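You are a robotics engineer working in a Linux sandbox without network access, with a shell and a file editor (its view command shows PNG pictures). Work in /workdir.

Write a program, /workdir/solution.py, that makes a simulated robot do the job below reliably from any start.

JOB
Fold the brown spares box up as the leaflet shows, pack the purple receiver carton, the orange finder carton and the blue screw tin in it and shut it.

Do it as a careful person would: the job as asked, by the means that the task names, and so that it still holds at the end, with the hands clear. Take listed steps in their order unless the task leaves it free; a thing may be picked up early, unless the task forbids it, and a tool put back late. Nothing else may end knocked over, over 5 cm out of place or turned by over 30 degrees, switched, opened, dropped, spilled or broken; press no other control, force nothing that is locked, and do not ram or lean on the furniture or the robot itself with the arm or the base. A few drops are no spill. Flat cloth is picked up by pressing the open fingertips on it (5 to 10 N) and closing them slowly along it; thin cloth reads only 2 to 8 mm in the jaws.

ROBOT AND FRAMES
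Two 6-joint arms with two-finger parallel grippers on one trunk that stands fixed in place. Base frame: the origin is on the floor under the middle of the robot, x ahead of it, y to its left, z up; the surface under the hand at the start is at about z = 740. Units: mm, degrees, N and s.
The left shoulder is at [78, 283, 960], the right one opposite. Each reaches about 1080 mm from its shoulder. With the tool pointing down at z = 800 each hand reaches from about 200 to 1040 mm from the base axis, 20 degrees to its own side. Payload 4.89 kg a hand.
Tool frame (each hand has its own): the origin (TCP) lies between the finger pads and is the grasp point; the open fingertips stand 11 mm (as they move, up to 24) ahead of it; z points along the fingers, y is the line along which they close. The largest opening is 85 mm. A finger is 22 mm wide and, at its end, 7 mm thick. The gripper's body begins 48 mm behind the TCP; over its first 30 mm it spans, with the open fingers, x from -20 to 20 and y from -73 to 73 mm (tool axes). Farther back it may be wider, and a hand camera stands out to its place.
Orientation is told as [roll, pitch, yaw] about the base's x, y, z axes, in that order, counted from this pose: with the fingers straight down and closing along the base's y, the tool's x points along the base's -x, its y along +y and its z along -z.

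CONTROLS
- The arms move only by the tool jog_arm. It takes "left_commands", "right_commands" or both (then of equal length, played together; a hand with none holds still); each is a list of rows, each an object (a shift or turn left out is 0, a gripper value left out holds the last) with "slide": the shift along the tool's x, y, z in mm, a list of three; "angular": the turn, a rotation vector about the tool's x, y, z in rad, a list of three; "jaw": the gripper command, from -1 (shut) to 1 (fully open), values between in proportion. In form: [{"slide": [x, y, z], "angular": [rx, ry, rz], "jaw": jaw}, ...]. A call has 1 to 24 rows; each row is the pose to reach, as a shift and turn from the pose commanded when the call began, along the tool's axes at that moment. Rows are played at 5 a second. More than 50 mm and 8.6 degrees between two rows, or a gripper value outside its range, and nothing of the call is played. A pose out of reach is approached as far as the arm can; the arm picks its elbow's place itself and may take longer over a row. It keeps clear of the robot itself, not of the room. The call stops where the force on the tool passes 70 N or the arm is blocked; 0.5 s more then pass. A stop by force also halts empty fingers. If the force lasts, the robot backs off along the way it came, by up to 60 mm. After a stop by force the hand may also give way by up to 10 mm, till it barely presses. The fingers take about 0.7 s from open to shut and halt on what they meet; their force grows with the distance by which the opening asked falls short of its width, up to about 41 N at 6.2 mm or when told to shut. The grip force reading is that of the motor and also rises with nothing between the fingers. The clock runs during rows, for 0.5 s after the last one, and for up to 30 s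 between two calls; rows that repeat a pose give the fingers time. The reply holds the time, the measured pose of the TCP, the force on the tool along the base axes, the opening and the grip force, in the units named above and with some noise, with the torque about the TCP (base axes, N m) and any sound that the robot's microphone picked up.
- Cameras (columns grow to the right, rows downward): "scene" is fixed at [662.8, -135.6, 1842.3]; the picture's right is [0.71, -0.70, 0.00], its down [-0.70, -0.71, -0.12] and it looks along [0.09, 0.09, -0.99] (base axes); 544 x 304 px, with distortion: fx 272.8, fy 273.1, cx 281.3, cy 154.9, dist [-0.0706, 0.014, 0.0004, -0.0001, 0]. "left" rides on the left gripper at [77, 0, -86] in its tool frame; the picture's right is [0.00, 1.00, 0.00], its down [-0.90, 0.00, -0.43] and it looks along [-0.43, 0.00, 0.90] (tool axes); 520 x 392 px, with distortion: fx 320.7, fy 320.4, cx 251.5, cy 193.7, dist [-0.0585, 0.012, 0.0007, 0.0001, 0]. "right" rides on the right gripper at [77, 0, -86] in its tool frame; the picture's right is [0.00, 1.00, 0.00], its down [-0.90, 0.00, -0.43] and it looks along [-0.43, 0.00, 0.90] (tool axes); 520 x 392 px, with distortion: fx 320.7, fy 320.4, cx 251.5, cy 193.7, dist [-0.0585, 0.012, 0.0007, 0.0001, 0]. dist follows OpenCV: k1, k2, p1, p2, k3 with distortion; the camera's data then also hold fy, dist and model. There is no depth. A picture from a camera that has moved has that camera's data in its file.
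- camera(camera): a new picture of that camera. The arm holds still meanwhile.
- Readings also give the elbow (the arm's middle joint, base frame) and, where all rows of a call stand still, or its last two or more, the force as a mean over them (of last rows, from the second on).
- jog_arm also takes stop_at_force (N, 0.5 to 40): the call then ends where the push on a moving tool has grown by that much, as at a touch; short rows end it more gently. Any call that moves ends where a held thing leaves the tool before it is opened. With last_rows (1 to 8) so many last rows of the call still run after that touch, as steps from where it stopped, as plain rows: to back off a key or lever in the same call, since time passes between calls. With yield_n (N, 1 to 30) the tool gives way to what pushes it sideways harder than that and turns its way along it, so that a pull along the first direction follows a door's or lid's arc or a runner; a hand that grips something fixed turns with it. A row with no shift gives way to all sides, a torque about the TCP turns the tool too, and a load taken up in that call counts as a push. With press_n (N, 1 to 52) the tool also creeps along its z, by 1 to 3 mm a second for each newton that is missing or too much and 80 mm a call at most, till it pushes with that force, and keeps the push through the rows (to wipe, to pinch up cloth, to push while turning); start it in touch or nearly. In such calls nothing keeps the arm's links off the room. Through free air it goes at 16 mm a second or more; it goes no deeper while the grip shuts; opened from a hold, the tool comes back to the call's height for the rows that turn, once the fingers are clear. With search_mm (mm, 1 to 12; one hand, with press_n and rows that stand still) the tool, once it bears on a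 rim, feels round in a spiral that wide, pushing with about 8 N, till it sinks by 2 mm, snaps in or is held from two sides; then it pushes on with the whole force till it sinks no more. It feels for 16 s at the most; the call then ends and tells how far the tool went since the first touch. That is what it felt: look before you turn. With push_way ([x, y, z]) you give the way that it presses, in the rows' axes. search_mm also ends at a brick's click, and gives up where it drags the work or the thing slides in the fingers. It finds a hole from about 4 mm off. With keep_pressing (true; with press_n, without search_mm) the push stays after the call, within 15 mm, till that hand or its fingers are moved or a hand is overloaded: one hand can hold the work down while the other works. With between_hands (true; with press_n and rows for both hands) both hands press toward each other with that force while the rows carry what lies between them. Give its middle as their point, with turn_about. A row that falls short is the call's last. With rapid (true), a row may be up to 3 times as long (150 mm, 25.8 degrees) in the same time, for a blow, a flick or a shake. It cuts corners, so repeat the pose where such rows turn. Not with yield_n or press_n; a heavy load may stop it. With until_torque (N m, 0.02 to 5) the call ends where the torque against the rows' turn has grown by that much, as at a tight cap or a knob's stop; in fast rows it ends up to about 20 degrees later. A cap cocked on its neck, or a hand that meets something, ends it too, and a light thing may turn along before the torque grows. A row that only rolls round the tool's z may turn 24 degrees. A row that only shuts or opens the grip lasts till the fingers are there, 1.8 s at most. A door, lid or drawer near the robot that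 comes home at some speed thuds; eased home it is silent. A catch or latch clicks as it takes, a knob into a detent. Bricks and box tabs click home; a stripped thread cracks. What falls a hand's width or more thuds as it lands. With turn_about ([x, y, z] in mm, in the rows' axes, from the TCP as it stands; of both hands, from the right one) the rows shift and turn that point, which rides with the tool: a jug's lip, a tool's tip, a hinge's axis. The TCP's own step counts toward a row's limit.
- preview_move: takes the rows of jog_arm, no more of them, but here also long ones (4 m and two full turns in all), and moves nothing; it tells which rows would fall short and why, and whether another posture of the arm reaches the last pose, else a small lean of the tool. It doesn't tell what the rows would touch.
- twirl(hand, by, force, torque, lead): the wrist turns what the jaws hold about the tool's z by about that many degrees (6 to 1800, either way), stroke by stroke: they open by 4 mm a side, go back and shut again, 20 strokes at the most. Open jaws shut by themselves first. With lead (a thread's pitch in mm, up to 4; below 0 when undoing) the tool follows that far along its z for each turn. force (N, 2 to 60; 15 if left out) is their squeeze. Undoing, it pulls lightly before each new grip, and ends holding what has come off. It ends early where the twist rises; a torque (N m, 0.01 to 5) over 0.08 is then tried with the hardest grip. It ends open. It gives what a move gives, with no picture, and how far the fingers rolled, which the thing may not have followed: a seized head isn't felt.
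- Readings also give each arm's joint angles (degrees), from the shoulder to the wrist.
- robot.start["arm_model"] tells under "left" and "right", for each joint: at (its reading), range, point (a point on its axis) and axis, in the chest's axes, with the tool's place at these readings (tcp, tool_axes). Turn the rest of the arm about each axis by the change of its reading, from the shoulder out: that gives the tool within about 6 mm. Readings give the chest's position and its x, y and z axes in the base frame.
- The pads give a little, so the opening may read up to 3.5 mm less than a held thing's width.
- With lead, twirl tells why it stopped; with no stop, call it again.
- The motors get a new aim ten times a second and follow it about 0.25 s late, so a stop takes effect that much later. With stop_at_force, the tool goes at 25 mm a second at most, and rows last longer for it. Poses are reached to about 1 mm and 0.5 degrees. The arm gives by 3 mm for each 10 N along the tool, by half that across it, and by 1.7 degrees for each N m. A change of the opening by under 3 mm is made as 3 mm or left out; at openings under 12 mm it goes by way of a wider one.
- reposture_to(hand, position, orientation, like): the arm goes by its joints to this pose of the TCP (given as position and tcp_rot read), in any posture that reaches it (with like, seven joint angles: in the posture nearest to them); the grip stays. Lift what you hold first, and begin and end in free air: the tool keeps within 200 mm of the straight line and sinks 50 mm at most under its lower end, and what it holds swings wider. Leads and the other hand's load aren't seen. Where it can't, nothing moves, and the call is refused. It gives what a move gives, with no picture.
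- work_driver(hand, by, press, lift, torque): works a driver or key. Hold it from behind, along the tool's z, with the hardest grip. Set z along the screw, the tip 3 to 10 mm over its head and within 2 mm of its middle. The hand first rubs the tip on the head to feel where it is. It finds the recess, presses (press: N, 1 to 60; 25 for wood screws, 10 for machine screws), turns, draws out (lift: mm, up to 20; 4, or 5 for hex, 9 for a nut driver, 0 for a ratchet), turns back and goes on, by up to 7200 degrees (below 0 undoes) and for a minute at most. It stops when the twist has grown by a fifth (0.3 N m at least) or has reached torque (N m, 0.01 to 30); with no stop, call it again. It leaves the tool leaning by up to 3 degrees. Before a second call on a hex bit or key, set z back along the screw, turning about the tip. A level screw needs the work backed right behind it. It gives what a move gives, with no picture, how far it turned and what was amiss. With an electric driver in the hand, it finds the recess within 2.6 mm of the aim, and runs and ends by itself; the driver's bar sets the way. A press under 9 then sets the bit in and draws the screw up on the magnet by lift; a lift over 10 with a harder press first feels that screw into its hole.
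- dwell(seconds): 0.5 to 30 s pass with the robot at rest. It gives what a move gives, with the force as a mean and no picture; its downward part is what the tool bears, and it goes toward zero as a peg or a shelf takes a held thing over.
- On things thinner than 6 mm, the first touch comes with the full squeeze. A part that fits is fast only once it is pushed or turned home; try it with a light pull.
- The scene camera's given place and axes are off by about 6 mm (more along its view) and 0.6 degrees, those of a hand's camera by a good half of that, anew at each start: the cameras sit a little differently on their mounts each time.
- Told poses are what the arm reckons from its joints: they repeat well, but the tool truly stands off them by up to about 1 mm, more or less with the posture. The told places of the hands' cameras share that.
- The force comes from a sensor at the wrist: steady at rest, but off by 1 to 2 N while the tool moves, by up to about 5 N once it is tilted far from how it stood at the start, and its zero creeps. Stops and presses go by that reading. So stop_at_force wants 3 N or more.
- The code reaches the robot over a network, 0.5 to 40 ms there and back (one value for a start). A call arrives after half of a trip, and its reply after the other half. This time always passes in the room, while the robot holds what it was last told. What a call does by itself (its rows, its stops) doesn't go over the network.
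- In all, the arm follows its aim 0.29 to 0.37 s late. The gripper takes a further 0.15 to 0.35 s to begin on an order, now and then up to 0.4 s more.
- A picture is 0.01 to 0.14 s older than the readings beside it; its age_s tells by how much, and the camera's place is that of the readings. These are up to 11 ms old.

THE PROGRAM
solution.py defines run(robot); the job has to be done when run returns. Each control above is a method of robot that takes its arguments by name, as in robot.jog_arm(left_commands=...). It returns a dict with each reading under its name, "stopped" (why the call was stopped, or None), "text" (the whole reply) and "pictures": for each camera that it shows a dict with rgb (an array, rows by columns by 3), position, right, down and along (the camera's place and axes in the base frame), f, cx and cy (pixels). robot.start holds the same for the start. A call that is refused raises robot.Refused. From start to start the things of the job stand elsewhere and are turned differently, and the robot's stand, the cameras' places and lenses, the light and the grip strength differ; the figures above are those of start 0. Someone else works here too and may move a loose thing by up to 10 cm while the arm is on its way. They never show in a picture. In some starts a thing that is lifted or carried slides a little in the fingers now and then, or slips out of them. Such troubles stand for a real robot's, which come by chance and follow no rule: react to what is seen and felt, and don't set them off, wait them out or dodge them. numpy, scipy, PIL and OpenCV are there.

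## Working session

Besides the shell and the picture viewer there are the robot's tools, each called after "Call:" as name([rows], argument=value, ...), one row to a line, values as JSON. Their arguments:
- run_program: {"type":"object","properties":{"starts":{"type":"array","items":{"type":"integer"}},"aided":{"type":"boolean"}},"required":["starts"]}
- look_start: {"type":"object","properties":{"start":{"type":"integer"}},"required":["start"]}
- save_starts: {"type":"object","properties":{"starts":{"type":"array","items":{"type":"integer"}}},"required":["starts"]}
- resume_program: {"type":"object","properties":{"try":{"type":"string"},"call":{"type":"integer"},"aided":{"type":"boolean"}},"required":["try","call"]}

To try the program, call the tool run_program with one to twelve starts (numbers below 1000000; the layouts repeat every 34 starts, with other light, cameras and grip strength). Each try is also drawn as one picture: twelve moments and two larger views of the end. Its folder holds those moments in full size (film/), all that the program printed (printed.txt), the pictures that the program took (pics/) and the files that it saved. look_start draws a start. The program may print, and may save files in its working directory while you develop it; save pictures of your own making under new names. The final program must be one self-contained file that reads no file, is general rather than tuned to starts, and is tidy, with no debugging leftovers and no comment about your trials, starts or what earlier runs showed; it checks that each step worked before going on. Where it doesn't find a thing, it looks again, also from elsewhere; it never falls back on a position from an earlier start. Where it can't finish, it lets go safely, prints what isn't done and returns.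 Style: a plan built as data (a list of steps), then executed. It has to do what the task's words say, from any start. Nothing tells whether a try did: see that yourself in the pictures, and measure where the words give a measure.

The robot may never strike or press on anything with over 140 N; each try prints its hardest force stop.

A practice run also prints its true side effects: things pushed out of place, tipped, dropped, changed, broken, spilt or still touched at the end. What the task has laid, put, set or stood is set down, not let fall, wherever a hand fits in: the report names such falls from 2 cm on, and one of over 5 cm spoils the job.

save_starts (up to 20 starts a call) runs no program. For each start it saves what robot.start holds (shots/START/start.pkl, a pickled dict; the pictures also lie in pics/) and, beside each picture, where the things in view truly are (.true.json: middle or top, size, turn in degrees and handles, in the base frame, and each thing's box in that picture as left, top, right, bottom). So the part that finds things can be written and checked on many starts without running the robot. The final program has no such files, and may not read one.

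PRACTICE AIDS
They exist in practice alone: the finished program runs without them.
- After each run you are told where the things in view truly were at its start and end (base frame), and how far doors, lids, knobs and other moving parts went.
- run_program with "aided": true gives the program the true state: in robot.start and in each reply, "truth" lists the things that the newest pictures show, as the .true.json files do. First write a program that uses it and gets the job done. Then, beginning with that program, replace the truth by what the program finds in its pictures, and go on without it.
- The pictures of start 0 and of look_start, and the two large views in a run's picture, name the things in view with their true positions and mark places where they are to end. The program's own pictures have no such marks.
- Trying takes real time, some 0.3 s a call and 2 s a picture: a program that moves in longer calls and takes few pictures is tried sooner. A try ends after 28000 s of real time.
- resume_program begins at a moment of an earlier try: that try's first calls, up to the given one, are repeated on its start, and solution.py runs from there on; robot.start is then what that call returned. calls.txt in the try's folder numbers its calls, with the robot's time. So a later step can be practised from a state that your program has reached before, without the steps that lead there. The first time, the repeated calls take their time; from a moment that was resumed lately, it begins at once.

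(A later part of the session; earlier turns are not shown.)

```bash
cd /workdir && wc -l src/*.py && cat src/10_geometry.py src/20_motion.py
```

```text
  281 src/10_geometry.py
  107 src/20_motion.py
  238 src/30_vision.py
  288 src/40_bench.py
  210 src/45_eyes.py
  594 src/60_steps.py
  123 src/70_plan.py
 1841 total
import collections
import contextlib
import functools
import heapq
import itertools
import math

import cv2
import numpy as np
from scipy.optimize import least_squares
from scipy.spatial import ConvexHull, cKDTree
from scipy.spatial.distance import cdist
from scipy.spatial.transform import Rotation


class Trouble(Exception):
    """A step cannot be done or did not work."""


# ---------------------------------------------------------------- geometry

def vec(*values):
    return np.array(values, float)


EX, EY, UP = np.eye(3)
TABLE = 740.0
FINGERS_DOWN = np.diag([-1.0, 1.0, -1.0])


def sind(angle):
    return math.sin(math.radians(angle))


def cosd(angle):
    return math.cos(math.radians(angle))


def wrap(angle):
    return (angle + 180) % 360 - 180


def heading(v):
    return math.degrees(math.atan2(v[1], v[0]))


def level(angle):
    """The horizontal unit vector with this heading."""
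    return vec(cosd(angle), sind(angle), 0)


def norm(v):
    return math.sqrt(float(np.dot(v, v)))


def unit(v):
    return np.asarray(v, float) / norm(v)


def cross(a, b):
    return vec(a[1] * b[2] - a[2] * b[1], a[2] * b[0] - a[0] * b[2], a[0] * b[1] - a[1] * b[0])


def turn(axis, angle):
    x, y, z = unit(axis)
    k = np.array([[0, -z, y], [z, 0, -x], [-y, x, 0]])
    return np.eye(3) + sind(angle) * k + (1 - cosd(angle)) * k @ k


def tool_axes(z, x):
    """Tool axes with the fingers along z and the camera's side towards x."""
    z = unit(z)
    x = unit(x - z * np.dot(x, z))
    return np.column_stack([x, cross(z, x), z])


def leaning(x, towards=EX, lean=0.0):
    """Fingers down, then the wrist leant by some degrees towards a horizontal direction."""
    return turn(cross(UP, towards), lean) @ tool_axes(-UP, x)


class Frame:
    """A rigid placement: turns local points into the parent's."""

    def __init__(self, axes=np.eye(3), origin=np.zeros(3)):
        self.axes, self.origin = axes, np.asarray(origin, float)

    def __call__(self, points):
        return np.asarray(points, float) @ self.axes.T + self.origin

    def local(self, points):
        return (np.asarray(points, float) - self.origin) @ self.axes

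    def then(self, inner):
        return Frame(self.axes @ inner.axes, self(inner.origin))

    @property
    def yaw(self):
        return heading(self.axes[:, 0])


def place_of(state):
    """The frame of a thing that stands on the table."""
    return Frame(turn(UP, state['yaw']), (state['x'], state['y'], TABLE))


def apart(one, other):
    """About how far the parts of the box have moved between two places."""
    return math.hypot(one['x'] - other['x'], one['y'] - other['y']) + 2.5 * abs(wrap(one['yaw'] - other['yaw']))


# ---------------------------------------------------------------- the box
# Box frame: origin on the table under the middle of the floor panel, y towards the lid.

CARD = 3.0
SIDE_X, WALL_Y, EAR_Y, WING_X = 86.5, 76.5, 73.4, 81.8
WALL_H, SIDE_H = 48.0, 48.5
TOP_Y, INNER_Y, INNER_END = -124.5, -131.5, -177.0
LID_Y, FLAP_Y, FLAP_END, WING_END = 124.7, 267.8, 307.5, 121.8


def both_halves(half):
    return half + [(-x, y) for x, y in reversed(half)]


def make_panels():
    """name: (parent, point on the crease, folding axis, outline in the flat blank)"""
    panels = {
        'floor': (None, (0, 0), EX, both_halves([(SIDE_X, -WALL_Y), (SIDE_X, WALL_Y)])),
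        'front': ('floor', (0, -WALL_Y), -EX, both_halves([(88, TOP_Y), (88, -WALL_Y)])),
        'top': ('front', (0, TOP_Y), -EX, both_halves([(83.5, INNER_Y), (83.5, TOP_Y)])),
        'inner': ('top', (0, INNER_Y), -EX, both_halves(
            [(29.5, INNER_END), (31.5, -180), (63, -180), (65, INNER_END), (81.5, INNER_END), (83.5, INNER_Y)])),
        'back': ('floor', (0, WALL_Y), EX, both_halves([(SIDE_X, WALL_Y), (SIDE_X, LID_Y)])),
        'lid': ('back', (0, LID_Y), EX, both_halves([(WING_X, LID_Y), (WING_X, FLAP_Y)])),
        'flap': ('lid', (0, FLAP_Y), EX, both_halves([(77, FLAP_Y), (65, FLAP_END)])),
    }
    for s, side in ((1, 'right'), (-1, 'left')):
        halves = {
            'side': ('floor', (SIDE_X, 0), -s * EY,
                     [(SIDE_X, -EAR_Y), (135, -EAR_Y), (135, EAR_Y), (SIDE_X, EAR_Y)]),
            'front ear': (side + ' side', (111, -EAR_Y), -EX,
                          [(90, -EAR_Y), (90, -132.5), (123, -132.5), (133, -112), (133, -EAR_Y)]),
            'back ear': (side + ' side', (111, EAR_Y), EX,
                         [(90, EAR_Y), (133, EAR_Y), (133, 109), (123, 128.5), (90, 128.5)]),
            'wing': ('lid', (WING_X, 196), -s * EY,
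                     [(WING_X, 131), (89, 132.5), (98, 138), (107, 148), (115, 161), (WING_END, 176),
                      (WING_END, 246), (WING_X, 261)]),
        }
        for name, (parent, (x, y), axis, outline) in halves.items():
            panels[side + ' ' + name] = (parent, (s * x, y), axis, [(s * u, v) for u, v in outline])
    return panels


PANELS = make_panels()
NAMED_SIDE = {1: 'right', -1: 'left'}


def panel_frames(folds):
    """For each panel, the placement that takes its flat coordinates into the box frame."""
    frames = {}
    for name, (parent, (x, y), axis, _) in PANELS.items():
        crease, axes = vec(x, y, CARD / 2), turn(axis, folds.get(name, 0.0))
        own = Frame(axes, crease - axes @ crease)
        frames[name] = frames[parent].then(own) if parent else own
    return frames


def along_outline(outline, spacing):
    points = []
    for a, b in zip(np.array(outline, float), np.roll(outline, -1, 0)):
        count = max(1, round(norm(b - a) / spacing))
        points += [a + (b - a) * k / count for k in range(count)]
    return np.array(points)


def panel_points(outline, spacing=9):
    polygon = np.float32(outline)
    low, high = polygon.min(0), polygon.max(0)
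    grid = [(x, y) for x in np.arange(low[0], high[0], spacing) for y in np.arange(low[1], high[1], spacing)
            if cv2.pointPolygonTest(polygon, (float(x), float(y)), False) > 0]
    flat = np.vstack([along_outline(outline, spacing / 2), np.reshape(grid, (-1, 2))])
    return np.column_stack([flat, np.full(len(flat), CARD / 2)])


PANEL_POINTS = {name: panel_points(panel[3]) for name, panel in PANELS.items()}


def box_points(folds, names=PANELS):
    frames = panel_frames(folds)
    return np.vstack([frames[name](PANEL_POINTS[name]) for name in names])


# ---------------------------------------------------------------- the arms

HANDS = {'left': 1, 'right': -1}
OTHER = {'left': 'right', 'right': 'left'}
UPPER_ARM, FOREARM, WRIST_OFFSET, WRIST_LINK, TOOL_LENGTH = 425.0, 392.2, 134.0, 100.0, 242.0
FINGER_HALF_WIDTH, FINGER_THICK, SHUT_HALF_THICK, WIDEST = 11.0, 7.0, 5.7, 85.0
CAMERA_AT = vec(77, 0, -86)
LOAD_BALLS = np.array([(x, y, -6) for x in (-21, 0, 21) for y in (-12, 12)])


def tip_ahead(opening):
    """How far the fingertips stand ahead of the TCP."""
    swing = 37.6 - (WIDEST - opening) / 2
    return 11 + 0.9 * (math.sqrt(57.15 ** 2 - swing ** 2) - 43.04)


class Pose:
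    """A hand's pose, given by the point midway between its fingertips."""

    def __init__(self, tip, axes, opening=0.0):
        self.tip, self.axes, self.opening = np.asarray(tip, float), axes, opening

    @property
    def tcp(self):
        return self.tip - self.axes[:, 2] * tip_ahead(self.opening)

    def shifted(self, by):
        return Pose(self.tip + by, self.axes, self.opening)

    def at_height(self, z):
        return self.shifted(UP * (z - self.tip[2]))

    def opened(self, opening):
        return Pose(self.tip, self.axes, opening)

    def flipped(self):
        return Pose(self.tip, self.axes * vec(-1, -1, 1), self.opening)

    def placed(self, frame):
        return Pose(frame(self.tip), frame.axes @ self.axes, self.opening)


@functools.lru_cache(maxsize=None)
def hand_balls(opening):
    """Balls (x, y, z, radius) in the tool frame that cover the hand; the 12 of the pads come first."""
    tip, gap = tip_ahead(opening), opening / 2
    pads = [(x, s * (gap + 3.5), tip - back, 5.5) for s in (1, -1) for x in (-6, 6) for back in (5.5, 18, 31)]
    links = []
    for s in (1, -1):
        knuckle, root = vec(0, s * (gap + 16), tip - 50), vec(0, s * 54, -60 - opening * 0.28)
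        links += [(*(knuckle + (root - knuckle) * k), 14) for k in (0, 0.33, 0.67, 1)]
        links += [(x, s * (gap + 3), tip - 52, 10) for x in (-9, 9)]
    body = [(0, -16, -68, 22), (0, 16, -68, 22), (80, 0, -96, 21), (55, 0, -110, 12), (-48, 0, -100, 23)]
    body += [(0, 0, z, 44) for z in (-112, -145, -180, -220, -260)]
    return np.array(pads + links + body)


class Posture:
    """How an arm stands for a pose: its reserve of reach, its last joint, and balls that cover it."""

    def __init__(self, shoulder, pose):
        s = np.sign(shoulder[1])
        z = pose.axes[:, 2]
        wrist = pose.tcp - TOOL_LENGTH * z
        out = wrist - shoulder
        facing = heading(out) + s * math.degrees(math.asin(min(1, WRIST_OFFSET / norm(out[:2]))))
        ahead, aside = level(facing), level(facing + 90)
        self.link = unit(cross(z, aside))
        bend = wrist - WRIST_LINK * self.link
        end = bend + s * WRIST_OFFSET * aside
        span = norm(end - shoulder)
        self.reserve = min(UPPER_ARM + FOREARM - span, span - 230)
        self.spin = math.degrees(math.atan2(-z @ cross(self.link, -pose.axes[:, 0]), -self.link @ pose.axes[:, 0]))
        cosine = (UPPER_ARM ** 2 + span ** 2 - FOREARM ** 2) / (2 * UPPER_ARM * span)
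        rise = math.atan2(end[2] - shoulder[2], (end - shoulder) @ ahead) + math.acos(min(1, cosine))
        elbow = shoulder + UPPER_ARM * (math.cos(rise) * ahead + math.sin(rise) * UP)
        limbs = ((bend - 20 * self.link, wrist, 4, 44), (end + 22 * s * aside, bend, 5, 44), (end, elbow, 8, 46),
                 (elbow - 138 * s * aside, shoulder - 138 * s * aside, 6, 62))
        hand = hand_balls(round(pose.opening))
        self.centres = np.vstack([hand[:, :3] @ pose.axes.T + pose.tcp]
                                 + [a + np.outer(np.arange(n) / (n - 1), b - a) for a, b, n, _ in limbs])
        self.radii = np.concatenate([hand[:, 3]] + [np.full(n, r) for _, _, n, r in limbs])

    def possible(self, margin=0):
        return self.reserve > 6 + margin and abs(self.spin) < 166 - margin / 2

    def gap_to(self, centres, radii):
        return float((cdist(self.centres, centres) - radii - self.radii[:, None]).min())


# ---------------------------------------------------------------- moving

ROW_MM, ROW_DEGREES, ROWS_A_CALL = 45.0, 8.0, 24


def in_steps(start, goals, step=ROW_MM):
    """Poses along straight lines through the goals, no farther apart than a row may be."""
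    poses = []
    for goal in goals:
        twist = Rotation.from_matrix(start.axes.T @ goal.axes).as_rotvec()
        count = max(1, math.ceil(norm(goal.tip - start.tip) / step), math.ceil(norm(goal.tcp - start.tcp) / ROW_MM),
                    math.ceil(math.degrees(norm(twist)) / ROW_DEGREES))
        for k in np.arange(1, count + 1) / count:
            poses.append(Pose(start.tip + (goal.tip - start.tip) * k,
                              start.axes @ Rotation.from_rotvec(twist * k).as_matrix(),
                              start.opening + (goal.opening - start.opening) * k))
        start = goal
    return poses


class Arms:
    """Plays poses on the robot and keeps the latest readings."""

    def __init__(self, robot):
        self.robot, self.reply = robot, robot.start
        model, chest = robot.start['arm_model'], vec(*robot.start['chest position'])
        self.shoulder = {hand: chest + model[hand]['point'][0] for hand in HANDS}
        self.aim = {hand: self.measured(hand) for hand in HANDS}
        self.laden = {hand: False for hand in HANDS}

    def measured(self, hand):
        axes = Rotation.from_euler('xyz', self.reply[hand + '_tcp_rot'], degrees=True).as_matrix() @ FINGERS_DOWN
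        opening = min(WIDEST, max(0.0, self.reply[hand + '_opening']))
        return Pose(self.reply[hand + '_position'] + axes[:, 2] * tip_ahead(opening), axes, opening)

    def force(self, hand):
        return vec(*self.reply.get(hand + '_mean force', self.reply.get(hand + '_wrist_force')))

    def grips(self, hand):
        """Whether there is something between the fingers."""
        return self.reply[hand + '_opening'] > 20 and self.reply[hand + '_grasp_force'] > 1.5

    def posture(self, hand, pose=None):
        return Posture(self.shoulder[hand], pose or self.aim[hand])

    def play(self, hand, poses, **options):
        """Plays the poses, one a row. Returns False if the hand was stopped on the way."""
        if min(pose.tip[2] for pose in poses) < TABLE - 25:
            raise Trouble('a planned pose lies under the table top')
        for first in range(0, len(poses), ROWS_A_CALL):
            start, rows = self.aim[hand], []
            for pose in poses[first:first + ROWS_A_CALL]:
                row = {'slide': (start.axes.T @ (pose.tcp - start.tcp)).tolist(),
                       'angular': Rotation.from_matrix(start.axes.T @ pose.axes).as_rotvec().tolist()}
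                if not self.laden[hand]:
                    row['jaw'] = min(1.0, 2 * pose.opening / WIDEST - 1)
                rows.append(row)
            self.reply = self.robot.jog_arm(**{hand + '_commands': rows}, **options)
            self.aim[hand] = pose
            if self.reply['stopped'] or 'out of reach' in self.reply['text']:
                self.resume_from_readings(hand)
                return False
        return True

    def resume_from_readings(self, hand):
        now, opening = self.measured(hand), self.aim[hand].opening
        self.aim[hand] = Pose(now.tcp + now.axes[:, 2] * tip_ahead(opening), now.axes, opening)

    def glide(self, hand, *goals, step=ROW_MM):
        if not self.play(hand, in_steps(self.aim[hand], goals, step)):
            raise Trouble(f'the {hand} hand was stopped on its way ({self.reply["stopped"] or "out of reach"})')

    def touch(self, hand, goal, force=4.0, step=4.0):
        """Moves towards the goal until the hand meets something; tells whether it did."""
        return not self.play(hand, in_steps(self.aim[hand], [goal], step), stop_at_force=force)

    def press(self, hand, force, goals=(), step=ROW_MM, keep=False):
        """Presses straight down, standing still or sliding through the goals."""
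        here = self.aim[hand]
        poses = in_steps(here, goals, step) if goals else [here] * 8
        options = {'keep_pressing': True} if keep else {}
        return self.play(hand, poses, press_n=force, push_way=(here.axes.T @ -UP).tolist(), **options)

    def lift_off(self, hand, by):
        """Ends a press by rising, and takes up the hand's pose anew."""
        self.play(hand, in_steps(self.aim[hand], [self.aim[hand].shifted(UP * by)] * 3, 15))
        self.resume_from_readings(hand)

    def wait(self, seconds):
        self.reply = self.robot.dwell(seconds=seconds)

    def swing(self, hand, start, goal):
        """Poses along a straight line that keep the last joint between its start and its goal."""
        spins = [self.posture(hand, pose).spin for pose in (start, goal)]
        tilt = math.degrees(norm(goal.axes[:, 2] - start.axes[:, 2]))
        count = max(1, math.ceil(norm(goal.tip - start.tip) / (ROW_MM - 3)),
                    math.ceil(math.hypot(spins[1] - spins[0], tilt) / (ROW_DEGREES - 1)))
        poses, x = [], start.axes[:, 0]
        for k in np.arange(1, count + 1) / count:
            z = unit(start.axes[:, 2] * (1 - k) + goal.axes[:, 2] * k)
            pose = Pose(start.tip * (1 - k) + goal.tip * k, tool_axes(z, x), start.opening * (1 - k) + goal.opening * k)
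            pose.axes = turn(-z, spins[0] * (1 - k) + spins[1] * k - self.posture(hand, pose).spin) @ pose.axes
            poses.append(pose)
            x = pose.axes[:, 0]
        return poses
```

```bash
cd /workdir && cat src/60_steps.py
```

```text
# ---------------------------------------------------------------- the steps

FLAT = 12.0
SIGNS = (1, -1)
LID_SPOTS = [(x, y, CARD) for x in (0, -30, 30) for y in (-25, 0)]
RIM_HOLD = (0, -72.5, 51), 45, 270, 1


def corner(point, out, lean=0.0, facing=1):
    """A shut fingertip with its corner at the point, standing on the side 'out' of it and leaning that way."""
    return Pose(point + FINGER_HALF_WIDTH * (out * cosd(lean) - UP * sind(lean)), leaning(facing * out, out, lean))


def front_pad(facing, y, z, lean, opening):
    """Open fingers that close along the box's y and lean to its front, with the front pad's tip at (y, z)."""
    across = vec(0, cosd(lean), sind(lean))
    return Pose(vec(0, y, z) + across * opening / 2, leaning(facing * EX, -EY, lean), opening)


class Step:
    """One step on the box. A variant is a tuple that begins with what speaks against it."""

    label = ''
    outcome = {}
    mishaps = []
    scans = {}
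    target = eye = None

    def demand(self, bench, state):
        raise NotImplementedError

    def perform(self, bench, eyes, hand, variant):
        raise NotImplementedError

    def worked(self, state):
        raise NotImplementedError

    def check(self, bench, eyes, hand):
        bench.state.update(self.outcome)
        eyes.look(hand, self.target, self.eye, self.scans, [self.outcome] + self.mishaps)
        return self.worked(bench.state)

    @staticmethod
    def approach(bench, hand, way):
        way = [pose.placed(bench.box) for pose in thinned(way)]
        bench.travel(hand, way[0], way[1:])

    @staticmethod
    def follow(bench, hand, poses, step=ROW_MM):
        bench.arms.glide(hand, *(pose.placed(bench.box) for pose in poses), step=step)


class Lift(Step):
    """A shut fingertip bears on a flat panel's cut edge, lifts it by friction and pushes it over."""

    crease = out = moving = reach = bite = dwell = None

    def arc(self, variant):
        """(angle of the panel, pose) along the stroke."""
        raise NotImplementedError

    def retreat(self, way):
        raise NotImplementedError

    def edge(self, state):
        """The points of the moving panels that lie in the finger's way, as (out from the crease, height)."""
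        card = box_points(state, self.moving) - self.crease
        card = card[abs(card @ cross(UP, self.out)) < 12]
        return np.column_stack([card @ self.out, card[:, 2]])

    def raised(self, state):
        edge = self.edge(state)
        across, height = edge[np.hypot(*edge.T).argmax()]
        return heading((across, height - CARD / 2))

    def way(self, state, variant):
        angle, edge = self.raised(state), self.edge(state)
        arc = [pose for a, pose in self.arc(variant) if angle < FLAT or a > min(angle, 90)]
        height = 0 if angle < FLAT else max(1, arc[0].tip[2] - 10)
        across = edge[edge[:, 1] > min(height, edge[:, 1].max()) - 2, 0].max() + 7
        start = corner(self.crease + self.out * across + UP * height, self.out, 0, variant[1])
        return [start.at_height(max(HOVER, edge[:, 1].max() + 25)), start] + arc

    def feel_edge(self, bench, hand, start):
        """Feels for the card's top and then its edge, and bears on that. Returns how far they are off the plan."""
        arms, out, start = bench.arms, bench.box.axes @ self.out, start.placed(bench.box)
        over = start.shifted(-out * 13)
        arms.glide(hand, over.at_height(TABLE + 15))
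        if not arms.touch(hand, over.at_height(TABLE - 1), 3):
            raise Trouble('the fingertip does not meet the card')
        top = arms.measured(hand).tip[2]
        rise = np.clip(top - TABLE - CARD, -2, 1.5) - 0.6
        arms.glide(hand, over.at_height(top + 3), start.at_height(top + 3), *[start.shifted(UP * rise)] * 2)
        if not arms.touch(hand, start.shifted(UP * rise - out * 17), 4, 2):
            raise Trouble('the fingertip misses the edge of the card')
        wanted = self.bite * STIFFNESS
        for _ in range(6):
            short = wanted - arms.force(hand) @ out
            if short < 0.2 * wanted:
                break
            arms.play(hand, [arms.aim[hand].shifted(-out * min(2.5, short / 3))] * 2)
        across = (bench.box.local(arms.aim[hand].tip) - self.crease) @ self.out - FINGER_HALF_WIDTH
        return self.out * (across + arms.force(hand) @ out / STIFFNESS - self.reach) + UP * rise

    def perform(self, bench, eyes, hand, variant):
        way = self.way(bench.state, variant)
        self.approach(bench, hand, way)
        if self.raised(bench.state) < FLAT:
            offset = self.feel_edge(bench, hand, way[1])
            way = [pose.shifted(offset) for pose in way[2:]]
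        self.follow(bench, hand, way)
        bench.arms.wait(self.dwell)
        self.follow(bench, hand, self.retreat(way), step=20)


class Crease(Lift):
    """Bends a single panel so far over that it springs back to where it should stand."""

    bite = 4.8

    def __init__(self, name, crease, out, reach, spots, over, dwell, least, rest):
        self.label, self.name, self.moving = f'fold the {name} up', name, [name]
        self.crease, self.out, self.reach, self.spots = vec(*crease, 0), out, reach, spots
        self.over, self.dwell, self.least = over, dwell, least
        self.outcome, self.scans = {name: rest}, {name: (0, 120)}
        self.target = self.crease - out * (45 if rest > 80 else 0)
        self.eye = self.target + UP * 290

    def arc(self, variant):
        final_lean, facing = variant
        points = []
        for a in range(5, 51, 5):
            r = self.reach - self.bite - 0.08 * a
            points.append((a, r * cosd(a) + 1.5 * sind(a), 1.0 + r * sind(a) - 1.5 * cosd(a) + 0.12 * a, 0))
        r = self.reach * sind(50)
        points += [(a, self.reach * cosd(a) - 2, r, 0) for a in (65, 78)]
        points += [(a, r * cosd(a) + 1.5 * sind(a), 1.5 + r * sind(a) - 1.5 * cosd(a), min(5 * k, final_lean))
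                   for k, a in enumerate(np.linspace(95, self.over, 7))]
        return [(a, corner(self.crease + self.out * across + UP * z, self.out, lean, facing))
                for a, across, z, lean in points]

    def retreat(self, way):
        clear = way[-7].shifted(self.out * 40 + UP * 5)
        return way[-2:-8:-1] + [clear, clear.at_height(HOVER)]

    def demand(self, bench, state):
        states = [{**state, self.name: angle} for angle in (90, (90 + self.over) / 2, self.over)]
        return Demand(for_both({variant: self.way(state, variant) for variant in itertools.product((0, 10), (1, -1))}),
                      holds_on(self.spots, *states))

    def worked(self, state):
        short = self.least - state[self.name]
        if 0 < short < 30:
            self.over, self.dwell = min(172, self.over + (short + 3) / 0.6), min(30, self.dwell + 8)
        return short <= 0


def floor_spots(s):
    return [(-s * x, y, CARD) for x in (35, 55) for y in (0, -40, 40)]


def side_wall(s):
    side = NAMED_SIDE[s]
    step = Crease(side + ' side', (s * SIDE_X, 0), s * EX, SIDE_H, floor_spots(s), over=162, dwell=20, least=89, rest=92)
    for ear in (side + ' front ear', side + ' back ear'):
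        step.outcome[ear], step.scans[ear] = -30, (-60, 30)
    return step


def lid_wing(s):
    spots = [(-s * x, y, CARD) for x in (25, 50) for y in (205, 170, 235)]
    return Crease(NAMED_SIDE[s] + ' wing', (s * WING_X, 205), s * EX, WING_END - WING_X, spots,
                  over=166, dwell=7, least=89, rest=94)


def lid_flap():
    """The flap is only half creased: its spring against the front wall is what keeps the lid shut."""
    spots = [(x, y, CARD) for x in (0, -30, 30) for y in (150, 180)]
    return Crease('flap', (0, FLAP_Y), EY, FLAP_END - FLAP_Y, spots, over=112, dwell=0.5, least=42, rest=54)


class Ear(Step):
    """A shut fingertip sweeps round an ear's crease and takes the ear along."""

    def __init__(self, s, end):
        self.s, self.end, self.side = s, end, NAMED_SIDE[s] + ' side'
        self.name = NAMED_SIDE[s] + (' front ear' if end < 0 else ' back ear')
        self.label = f'turn the {self.name} in'
        self.outcome, self.scans = {self.name: 82}, {self.name: (-50, 120), self.side: (60, 110)}
        self.target = vec(s * 45, end * 30, 0)
        self.eye = self.target + UP * 290

    def way(self, state, variant):
        s, end, axes = self.s, self.end, leaning(level(variant[1]))
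        crease = vec(s * (SIDE_X + 20 / math.tan(math.radians(state[self.side]))), end * EAR_Y, 14)
        poses = []
        for a in np.linspace(min(state[self.name], 50) - 16, 160, 14):
            along, behind = vec(-s * sind(a), end * cosd(a), 0), vec(s * cosd(a), end * sind(a), 0)
            stand_off = 1.5 + FINGER_HALF_WIDTH * abs(behind @ axes[:, 0]) + SHUT_HALF_THICK * abs(behind @ axes[:, 1])
            poses.append(Pose(crease + 37 * along + stand_off * behind, axes))
        return [poses[0].at_height(HOVER)] + poses

    def demand(self, bench, state):
        ways = {(cost, facing): self.way(state, (cost, facing)) for cost, facing in ((0, 0), (0, 180), (5, 90), (5, 270))}
        return Demand(for_both(ways), holds_on(floor_spots(self.s), *({**state, self.name: a} for a in (90, 160))))

    def perform(self, bench, eyes, hand, variant):
        way = self.way(bench.state, variant)
        self.approach(bench, hand, way)
        self.follow(bench, hand, way[1:])
        back = self.way({**bench.state, self.name: 50}, variant)
        self.follow(bench, hand, back[-2:2:-2] + [back[3].at_height(HOVER)])

    def worked(self, state):
        return state[self.name] > 66


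FRONT_SPOTS = [(0, 50, CARD), (0, 35, CARD)]
FRONT_SCANS = {'front': (0, 96), 'top': (0, 100), 'inner': (0, 110)}


class FrontWall(Lift):
    """Stands the front wall up against the ears and creases its top over them.

    The finger tips sideways as it rises, which brings one of its corners under the edge of the card."""

    label = 'stand the front wall up'
    crease, out, moving = vec(0, -WALL_Y, 0), -EY, ['front', 'top', 'inner']
    reach, bite, dwell = -INNER_END - WALL_Y, 3.6, 10
    outcome, scans = {'front': 52, 'top': 40, 'inner': 11}, FRONT_SCANS
    target, eye = vec(0, -50, 0), vec(0, -50, 320)

    def arc(self, variant):
        points = [(a, (self.reach - self.bite) * cosd(a) + 1.5 * sind(a),
                   1.0 + self.reach * sind(a) - 1.5 * cosd(a) - np.interp(a, (45, 63, 90), (0, 4.5, 27)))
                  for a in range(3, 91, 3)]
        points += [(90 + a, -24 * sind(a), 49.5 + 24 * cosd(a)) for a in range(15, 91, 15)] + [(180, -24, 48)]
        arc = []
        for a, across, z in points:
            pose = corner(self.crease + self.out * across + UP * z, self.out, 0, variant[1])
            tip = variant[2] * np.interp(a, (3, 12, 78, 90), (0, 15, 15, 0))
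            arc.append((a, Pose(pose.tip, turn(EY, tip) @ pose.axes)))
        return arc

    def retreat(self, way):
        return [way[-1].shifted(vec(0, y, z)) for y, z in ((-5, 20), (-35, 50), (-60, 70))]

    def demand(self, bench, state):
        return Demand(for_both({variant: self.way(state, variant) for variant in itertools.product([0], SIGNS, SIGNS)}),
                      holds_on(FRONT_SPOTS, state, {**state, 'front': 90, 'top': 70, 'inner': 20}))

    def worked(self, state):
        return state['front'] > 35 and state['front'] + state['top'] + state['inner'] > 75


class InnerWall(Step):
    """One pad backs the front wall while the other rolls the inner wall down over the ears, into its slots."""

    label = 'roll the inner wall in'
    outcome, scans = {'front': 90, 'top': 80, 'inner': 100}, {'front': (30, 96)}
    target, eye = vec(0, -30, 0), vec(0, -30, 300)

    @staticmethod
    def way(state, variant):
        outer_pad = functools.partial(front_pad, variant[1])

        def on_wall(angle, off):
            return -WALL_Y - 40 * cosd(angle) - off * sind(angle), 1.5 + 40 * sind(angle) - off * cosd(angle)

        wall, face = min(state['front'], 60), -WALL_Y - 0.5
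        first = outer_pad(*on_wall(wall, 11), 45, 80)
        poses = [first.shifted(-first.axes[:, 2] * 60), first]
        poses += [outer_pad(*on_wall(a, 1.5), 48, w) for a, w in zip(np.linspace(wall, 92, 6), np.linspace(80, 72, 6))]
        poses += [outer_pad(face, z, 48, w) for z, w in ((44, 62), (44, 54), (44, 54), (36, 55), (27, 56), (18, 56))]
        for b, lean in ((0, 42), (10, 38), (20, 33), (30, 27), (40, 21), (50, 15)):
            y, z = -WALL_Y + 7 + 31 * cosd(b) + 1.5 * sind(b), 49.5 - 31 * sind(b) + 1.5 * cosd(b)
            poses.append(outer_pad(face, z - (y - face) * sind(lean) / cosd(lean), lean, (y - face) / cosd(lean)))
        return poses + [outer_pad(face - 0.5, z, lean, w) for w, z, lean in (
            (30, 15, 8), (29, 11, 4), (28, 7, 0), (24, 7, 0), (20, 8, 0), (16, 9, 0), (12, 10, 0), (8, 10, 0))]

    def demand(self, bench, state):
        return Demand(for_both({(0, facing): self.way(state, (0, facing)) for facing in (1, -1)}),
                      holds_on(FRONT_SPOTS, state, {**state, 'front': 90, 'top': 90, 'inner': 0}))

    def perform(self, bench, eyes, hand, variant):
        way = self.way(bench.state, variant)
        self.approach(bench, hand, way)
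        self.follow(bench, hand, way[1:8])
        for poses in (way[8:11], way[11:14], way[14:17], way[17:20]):
            self.follow(bench, hand, poses)
        for pose in way[20:]:
            self.follow(bench, hand, [pose] * 3)
        pinch = way[-1].shifted(EY)
        self.follow(bench, hand, [pinch.opened(0)] * 4)
        self.follow(bench, hand, [pinch.opened(30)] * 4)
        self.follow(bench, hand, [pinch.opened(30).at_height(HOVER)])

    def worked(self, state):
        if state['front'] < 80:
            state.update(top=41, inner=55)
        return state['front'] >= 80


class Tabs(Step):
    """A shut fingertip presses the top of the front wall down until both tabs are home."""

    label = 'press the tabs home'
    outcome, scans = {'front': 90, 'top': 92, 'inner': 87}, {'front': (30, 96)}
    target, eye = vec(0, -10, 0), vec(0, -10, 320)

    @staticmethod
    def way(variant):
        return [Pose(vec(0, -70, z), leaning(variant[1] * EX)) for z in (HOVER, 60, 45)]

    def demand(self, bench, state):
        return Demand(for_both({(0, facing): self.way((0, facing)) for facing in (1, -1)}))

    def perform(self, bench, eyes, hand, variant):
        arms, way = bench.arms, self.way(variant)
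        self.approach(bench, hand, way)
        self.follow(bench, hand, way[1:2])
        if not arms.touch(hand, way[2].placed(bench.box)):
            raise Trouble('the fingertip misses the top of the front wall')
        for force in (12, 28, 40):
            arms.press(hand, force)
            self.height = arms.measured(hand).tip[2] - TABLE
            if 'click' in arms.reply['text']:
                break
        arms.lift_off(hand, 40)

    def worked(self, state):
        return state['front'] >= 80 and self.height < 53.5


class RaiseLid(Step):
    """Takes the lid by one of its wings and swings it up about the back wall's crease."""

    label = 'lift the lid off the table'
    outcome, scans = {'back': 22}, {'back': (0, 80), 'lid': (-10, 30)}
    target, eye = vec(0, 100, 0), vec(0, 60, 380)

    @staticmethod
    def way(variant):
        _, lean, by, s, facing = variant
        grip = Pose(vec(s * WING_X, 205, 14), leaning(facing * EY, EY, lean), 30)
        return [grip.shifted(-grip.axes[:, 2] * 70), grip] + [
            grip.opened(0).placed(panel_frames({'back': a})['back']) for a in np.linspace(0, by, 14)]

    def demand(self, bench, state):
        variants = [(cost, lean, by, s, facing) for cost, lean, by in ((0, 30, 70), (4, 25, 60), (6, 10, 60))
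                    for s in (1, -1) for facing in (1, -1)]
        flat = {**state, 'back': 0}
        return Demand(for_both({variant: self.way(variant) for variant in variants}),
                      holds_on(LID_SPOTS, flat, {**state, 'back': 70}))

    def perform(self, bench, eyes, hand, variant):
        way = self.way(variant)
        self.approach(bench, hand, way)
        self.follow(bench, hand, way[1:2], step=20)
        self.follow(bench, hand, way[2:3] * 4)
        self.follow(bench, hand, way[3:])
        bench.arms.wait(10)
        self.follow(bench, hand, way[-2:-8:-1])
        loose = way[-7].opened(30)
        self.follow(bench, hand, [loose] * 4)
        self.follow(bench, hand, [loose.shifted(-loose.axes[:, 2] * 70)])

    def worked(self, state):
        return state['back'] > 11


def behind_lid(state):
    """A shut fingertip's way from behind the raised lid up to where the back wall stands upright."""
    reach = FLAP_Y + CARD / 2 - WALL_Y
    back = box_points(state)[:, 1].max() + 12
    arc = [vec(0, WALL_Y + reach * cosd(a) + 1.5, reach * sind(a) - 30) for a in np.linspace(14, 90, 12)]
    arc = [point for point in arc if point[1] < back]
    start = vec(0, back, max(12, arc[0][2] - 15))
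    return [corner(point, EY) for point in [start + UP * 60, start] + arc]


class BackWall(Step):
    """Pushes the lid up from behind until the back wall stands against the ears."""

    label = 'stand the back wall up'
    outcome, scans = {'back': 45}, {'back': (0, 90), 'lid': (-10, 30)}
    target, eye = vec(0, 30, 0), vec(0, -10, 360)

    def demand(self, bench, state):
        return Demand(for_both({(0,): behind_lid(state)}), holds_on(LID_SPOTS, state, {**state, 'back': 90}))

    def perform(self, bench, eyes, hand, variant):
        way = behind_lid(bench.state)
        self.approach(bench, hand, way)
        self.follow(bench, hand, way[1:])
        bench.arms.wait(6)
        back = behind_lid({**bench.state, 'back': 30})
        self.follow(bench, hand, back[-2:0:-1] + back[:1])

    def worked(self, state):
        return state['back'] > 25


def on_lid(along, lid):
    return panel_frames({'back': 90, 'lid': lid})['lid'](vec(0, LID_Y + along, 0))


def on_flap(along, lid, flap):
    return panel_frames({'back': 90, 'lid': lid, 'flap': flap})['flap'](vec(0, FLAP_Y + along, 0))


class Shut(Step):
    """One hand pushes the lid over and then backs the box. The other tucks the flap in with its front fingertip
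    and pushes the lid down with the rear one."""

    label = 'shut the lid'
    outcome = {'back': 88, 'lid': 91, 'flap': 86, 'left wing': 90, 'right wing': 90}
    mishaps = [{'back': back, 'lid': lid, 'flap': 56} for back, lid in ((45, 10), (50, 40))]
    scans = {'lid': (0, 100), 'back': (20, 94)}
    target = vec(0, 0, 30)
    over = [corner(on_lid(121 - max(0, a - 20) * 0.16, a), EY, max(0, a - 20) * 0.44) for a in range(5, 71, 5)]
    backstop = corner(vec(0, WALL_Y + 1.5, 38), EY, 20)
    off_rim, aside = holding_pose(*RIM_HOLD).shifted(vec(0, -62, 17)), vec(0, -40, 25)

    @staticmethod
    def ajar(state):
        """Whether the flap already rests on the front wall."""
        return state['back'] + state['lid'] > 155

    def tuck(self, state, facing):
        stroke = [(71, min(state['flap'], 65), 0, 38, 34), (70, 70, 1, 38, 34), (70, 85, 2, 40, 38),
                  (70, 100, 3, 40, 42), (72, 104, 4, 40, 42), (75, 104, 4, 38, 42), (77.5, 102, 4, 36, 42)]
        if self.ajar(state):
            stroke = [(73, 88, -3, 40, 42), (73, 106, 4, 40, 42), (75, 106, 4, 38, 42), (77.5, 104, 4, 36, 42)]
        return [front_pad(facing, *(on_flap(22, lid, flap) + EY * push)[1:], lean, opening)
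                for lid, flap, push, lean, opening in stroke]

    def demand(self, bench, state):
        duets = {}
        for facing in SIGNS:
            tuck = self.tuck(state, facing)
            duets[0, facing] = [(self.backstop, pose) for pose in (tuck[0], tuck[-1], front_pad(facing, -75, 57, -8, 54))]
        if self.ajar(state):
            return Demand(for_both(dict.fromkeys(duets, [self.backstop.shifted(UP * 50), self.backstop])), duets=duets)
        for facing in SIGNS:
            first = self.tuck(state, facing)[0]
            duets[0, facing] += [(self.over[-1], pose) for pose in (self.off_rim, first.shifted(self.aside), first)]
        return Demand(for_both(dict.fromkeys(duets, behind_lid(state) + self.over[:10])),
                      {RIM_HOLD: holding_pose(*RIM_HOLD)}, 20, duets)

    def push_over(self, bench, hand, first):
        """Brings the lid down to where the other hand, which lets go of the rim meanwhile, takes the flap."""
        arms, helper = bench.arms, OTHER[hand]
        way = behind_lid(bench.state) + self.over[:10]
        self.approach(bench, hand, way)
        self.follow(bench, hand, way[1:])
        bench.holder = bench.hold_key = None
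        arms.lift_off(helper, 16)
        self.follow(bench, helper, [self.off_rim], step=25)
        self.follow(bench, hand, self.over[10:])
        arms.glide(helper, *arms.swing(helper, arms.aim[helper], first.shifted(self.aside).placed(bench.box)))
        self.follow(bench, helper, [first], step=15)
        self.follow(bench, hand, [self.over[-1].shifted(vec(0, 8, 20)), self.backstop.shifted(vec(0, 14, 50))])

    def perform(self, bench, eyes, hand, variant):
        arms, helper, facing = bench.arms, OTHER[hand], variant[1]
        tuck = self.tuck(bench.state, facing)
        if self.ajar(bench.state):
            self.approach(bench, helper, [tuck[0].shifted(self.aside), tuck[0]])
            self.follow(bench, helper, tuck[:1], step=15)
            bench.travel(hand, self.backstop.shifted(vec(0, 14, 50)).placed(bench.box), park=False)
        else:
            self.push_over(bench, hand, tuck[0])
        self.follow(bench, hand, [self.backstop.shifted(vec(0, 14, 0))])
        self.follow(bench, hand, [self.backstop], step=5)
        for pose in tuck[1:]:
            self.follow(bench, helper, [pose] * 2, step=5)
        y, z = on_flap(22, 77.5, 102)[1:] + (4, 0)
        jammed = arms.touch(helper, front_pad(facing, y, z, 12, 42).placed(bench.box), 9, 2)
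        if not jammed:
            self.follow(bench, helper, [front_pad(facing, y - 12, z - 2, 12, 54)] * 3)
            jammed = arms.touch(helper, front_pad(facing, -75, 57.5, -8, 54).placed(bench.box), 12, 2)
            arms.wait(12)
        up = arms.aim[helper].opened(54).shifted(bench.box.axes @ vec(0, -4, 50))
        arms.glide(helper, up, step=15)
        self.follow(bench, hand, [self.backstop.shifted(vec(0, 20, 0)), self.backstop.shifted(vec(0, 20, 70))], step=15)
        arms.wait(5)

    def check(self, bench, eyes, hand):
        near = np.sign(bench.box.local(bench.arms.shoulder[hand])[0])
        self.eye = vec(near * 170, -30, 330)
        return super().check(bench, eyes, hand)

    def worked(self, state):
        return state['back'] > 80 and state['back'] + state['lid'] > 174


class Pack(Step):
    """Takes a thing across its width and sets it down on the floor of the box."""

    def __init__(self, item, x, y, yaw):
        self.item, self.label = item, f'pack the {item.name}'
        self.seat = Frame(turn(UP, yaw), (x, y, CARD))

    def grip(self, variant, spare=22):
        lean, towards, facing = variant[0] * 2, variant[1], variant[2]
        return Pose(UP * (3 + FINGER_HALF_WIDTH * sind(lean)), leaning(facing * EX, towards * EX, lean),
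                    self.item.size[1] + spare)

    def pick(self, bench, hand, variant):
        """The best pose in which this hand can take the item in this variant, or None."""
        things, card, state, choices = bench.things(but=self.item), bench.card(), bench.items[self.item], []
        for turned, skew in itertools.product(*((range(0, 360, 30), [0]) if self.item.round else ((0, 180), (0, -15, 15)))):
            pose = self.grip(variant).placed(place_of({**state, 'yaw': state['yaw'] + turned + skew}))
            postures = bench.room_for(hand, [pose, pose.shifted(UP * 100)], things, margin=-4)
            if postures and hand_gap(pose, card) > CARD_GAP:
                reserve = min(posture.reserve for posture in postures)
                seat = bench.arms.posture(hand, self.grip(variant).placed(bench.box.then(self.seat)))
                if reserve > 10:
                    choices.append((min(reserve, 50) - abs(postures[0].spin - seat.spin) / 10 - 4 * abs(skew), pose))
        return max(choices, key=lambda choice: choice[0], default=(0, None))[1]

    def demand(self, bench, state):
        ways, card = {}, cKDTree(box_points(state))
        for variant in itertools.product((0, 12, 20), (1, -1), (1, -1)):
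            pose = self.grip(variant, 10).placed(self.seat)
            if hand_gap(pose, card) > -2 and hand_gap(pose.shifted(UP * 65), card) > CARD_GAP:
                ways.update({(hand, variant): [pose.shifted(UP * 65), pose] for hand in HANDS
                             if self.pick(bench, hand, variant)})
        return Demand(ways)

    def home_in(self, bench, eyes, hand, variant):
        """Hovers over the item until a picture shows it right under the hand."""
        item = self.item
        for _ in range(4):
            pick = self.pick(bench, hand, variant)
            if not pick:
                raise Trouble(f'the {item.name} is out of the {hand} hand\'s reach')
            bench.travel(hand, pick.shifted(UP * 100), [pick])
            picture, before = eyes.picture(hand), bench.items[item]
            place = eyes.find_item(item, picture, (before['x'], before['y']))
            if not place:
                raise Trouble(f'the {item.name} is not where it was')
            place['yaw'] = before['yaw'] + wrap(2 * (place['yaw'] - before['yaw'])) / 2
            fitted, match = item.body.fit([picture], place, reaches=(10, 5))
            bench.items[item] = fitted if match > 0.5 else place
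            if norm((place_of(before).origin - place_of(place).origin)) < 20:
                return self.pick(bench, hand, variant) or pick
        raise Trouble(f'the {item.name} does not stay put')

    def perform(self, bench, eyes, hand, variant):
        arms, item = bench.arms, self.item
        pick = self.home_in(bench, eyes, hand, variant)
        lay = bench.items.pop(item)
        try:
            bench.travel(hand, pick.shifted(UP * 28))
        finally:
            bench.items[item] = lay
        if arms.touch(hand, pick, 6, 5):
            raise Trouble(f'the fingers come down on the {item.name}')
        held = pick.opened(item.size[1] - 3)
        arms.glide(hand, *[held] * 5)
        if not arms.grips(hand):
            raise Trouble(f'the fingers do not find the {item.name}')
        arms.laden[hand] = True
        del bench.items[item]
        arms.glide(hand, held.shifted(UP * 35), step=15)
        seat = self.grip(variant, -3).placed(bench.box.then(self.seat))
        bench.travel(hand, seat.shifted(UP * 68), [seat])
        arms.glide(hand, seat.shifted(UP * 26), step=20)
        arms.touch(hand, seat.shifted(UP * -2.5), 4)
        arms.laden[hand] = False
        loose = arms.aim[hand].opened(item.size[1] + 9)
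        arms.glide(hand, *[loose] * 4)
        arms.glide(hand, loose.shifted(UP * 75), step=20)

    def check(self, bench, eyes, hand):
        """Looks into the box; if the item does not lie well within it, finds out where it is."""
        item, middle = self.item, vec(0, -10, 0)
        for rise in (320, 380):
            picture = eyes.view_box(hand, middle, middle + UP * rise, ['floor'])
            eyes.measure(picture, {})
            place = eyes.find_item(item, picture, bench.box.origin, 110)
            if place:
                rim = bench.box.local(place_of(place)(item.points))
                if abs(rim[:, 0]).max() < 74 and -60 < rim[:, 1].min() and rim[:, 1].max() < 68:
                    bench.items.pop(item, None)
                    return True
                bench.items[item] = place
                return False
        eyes.find_items([item])
        return False
```

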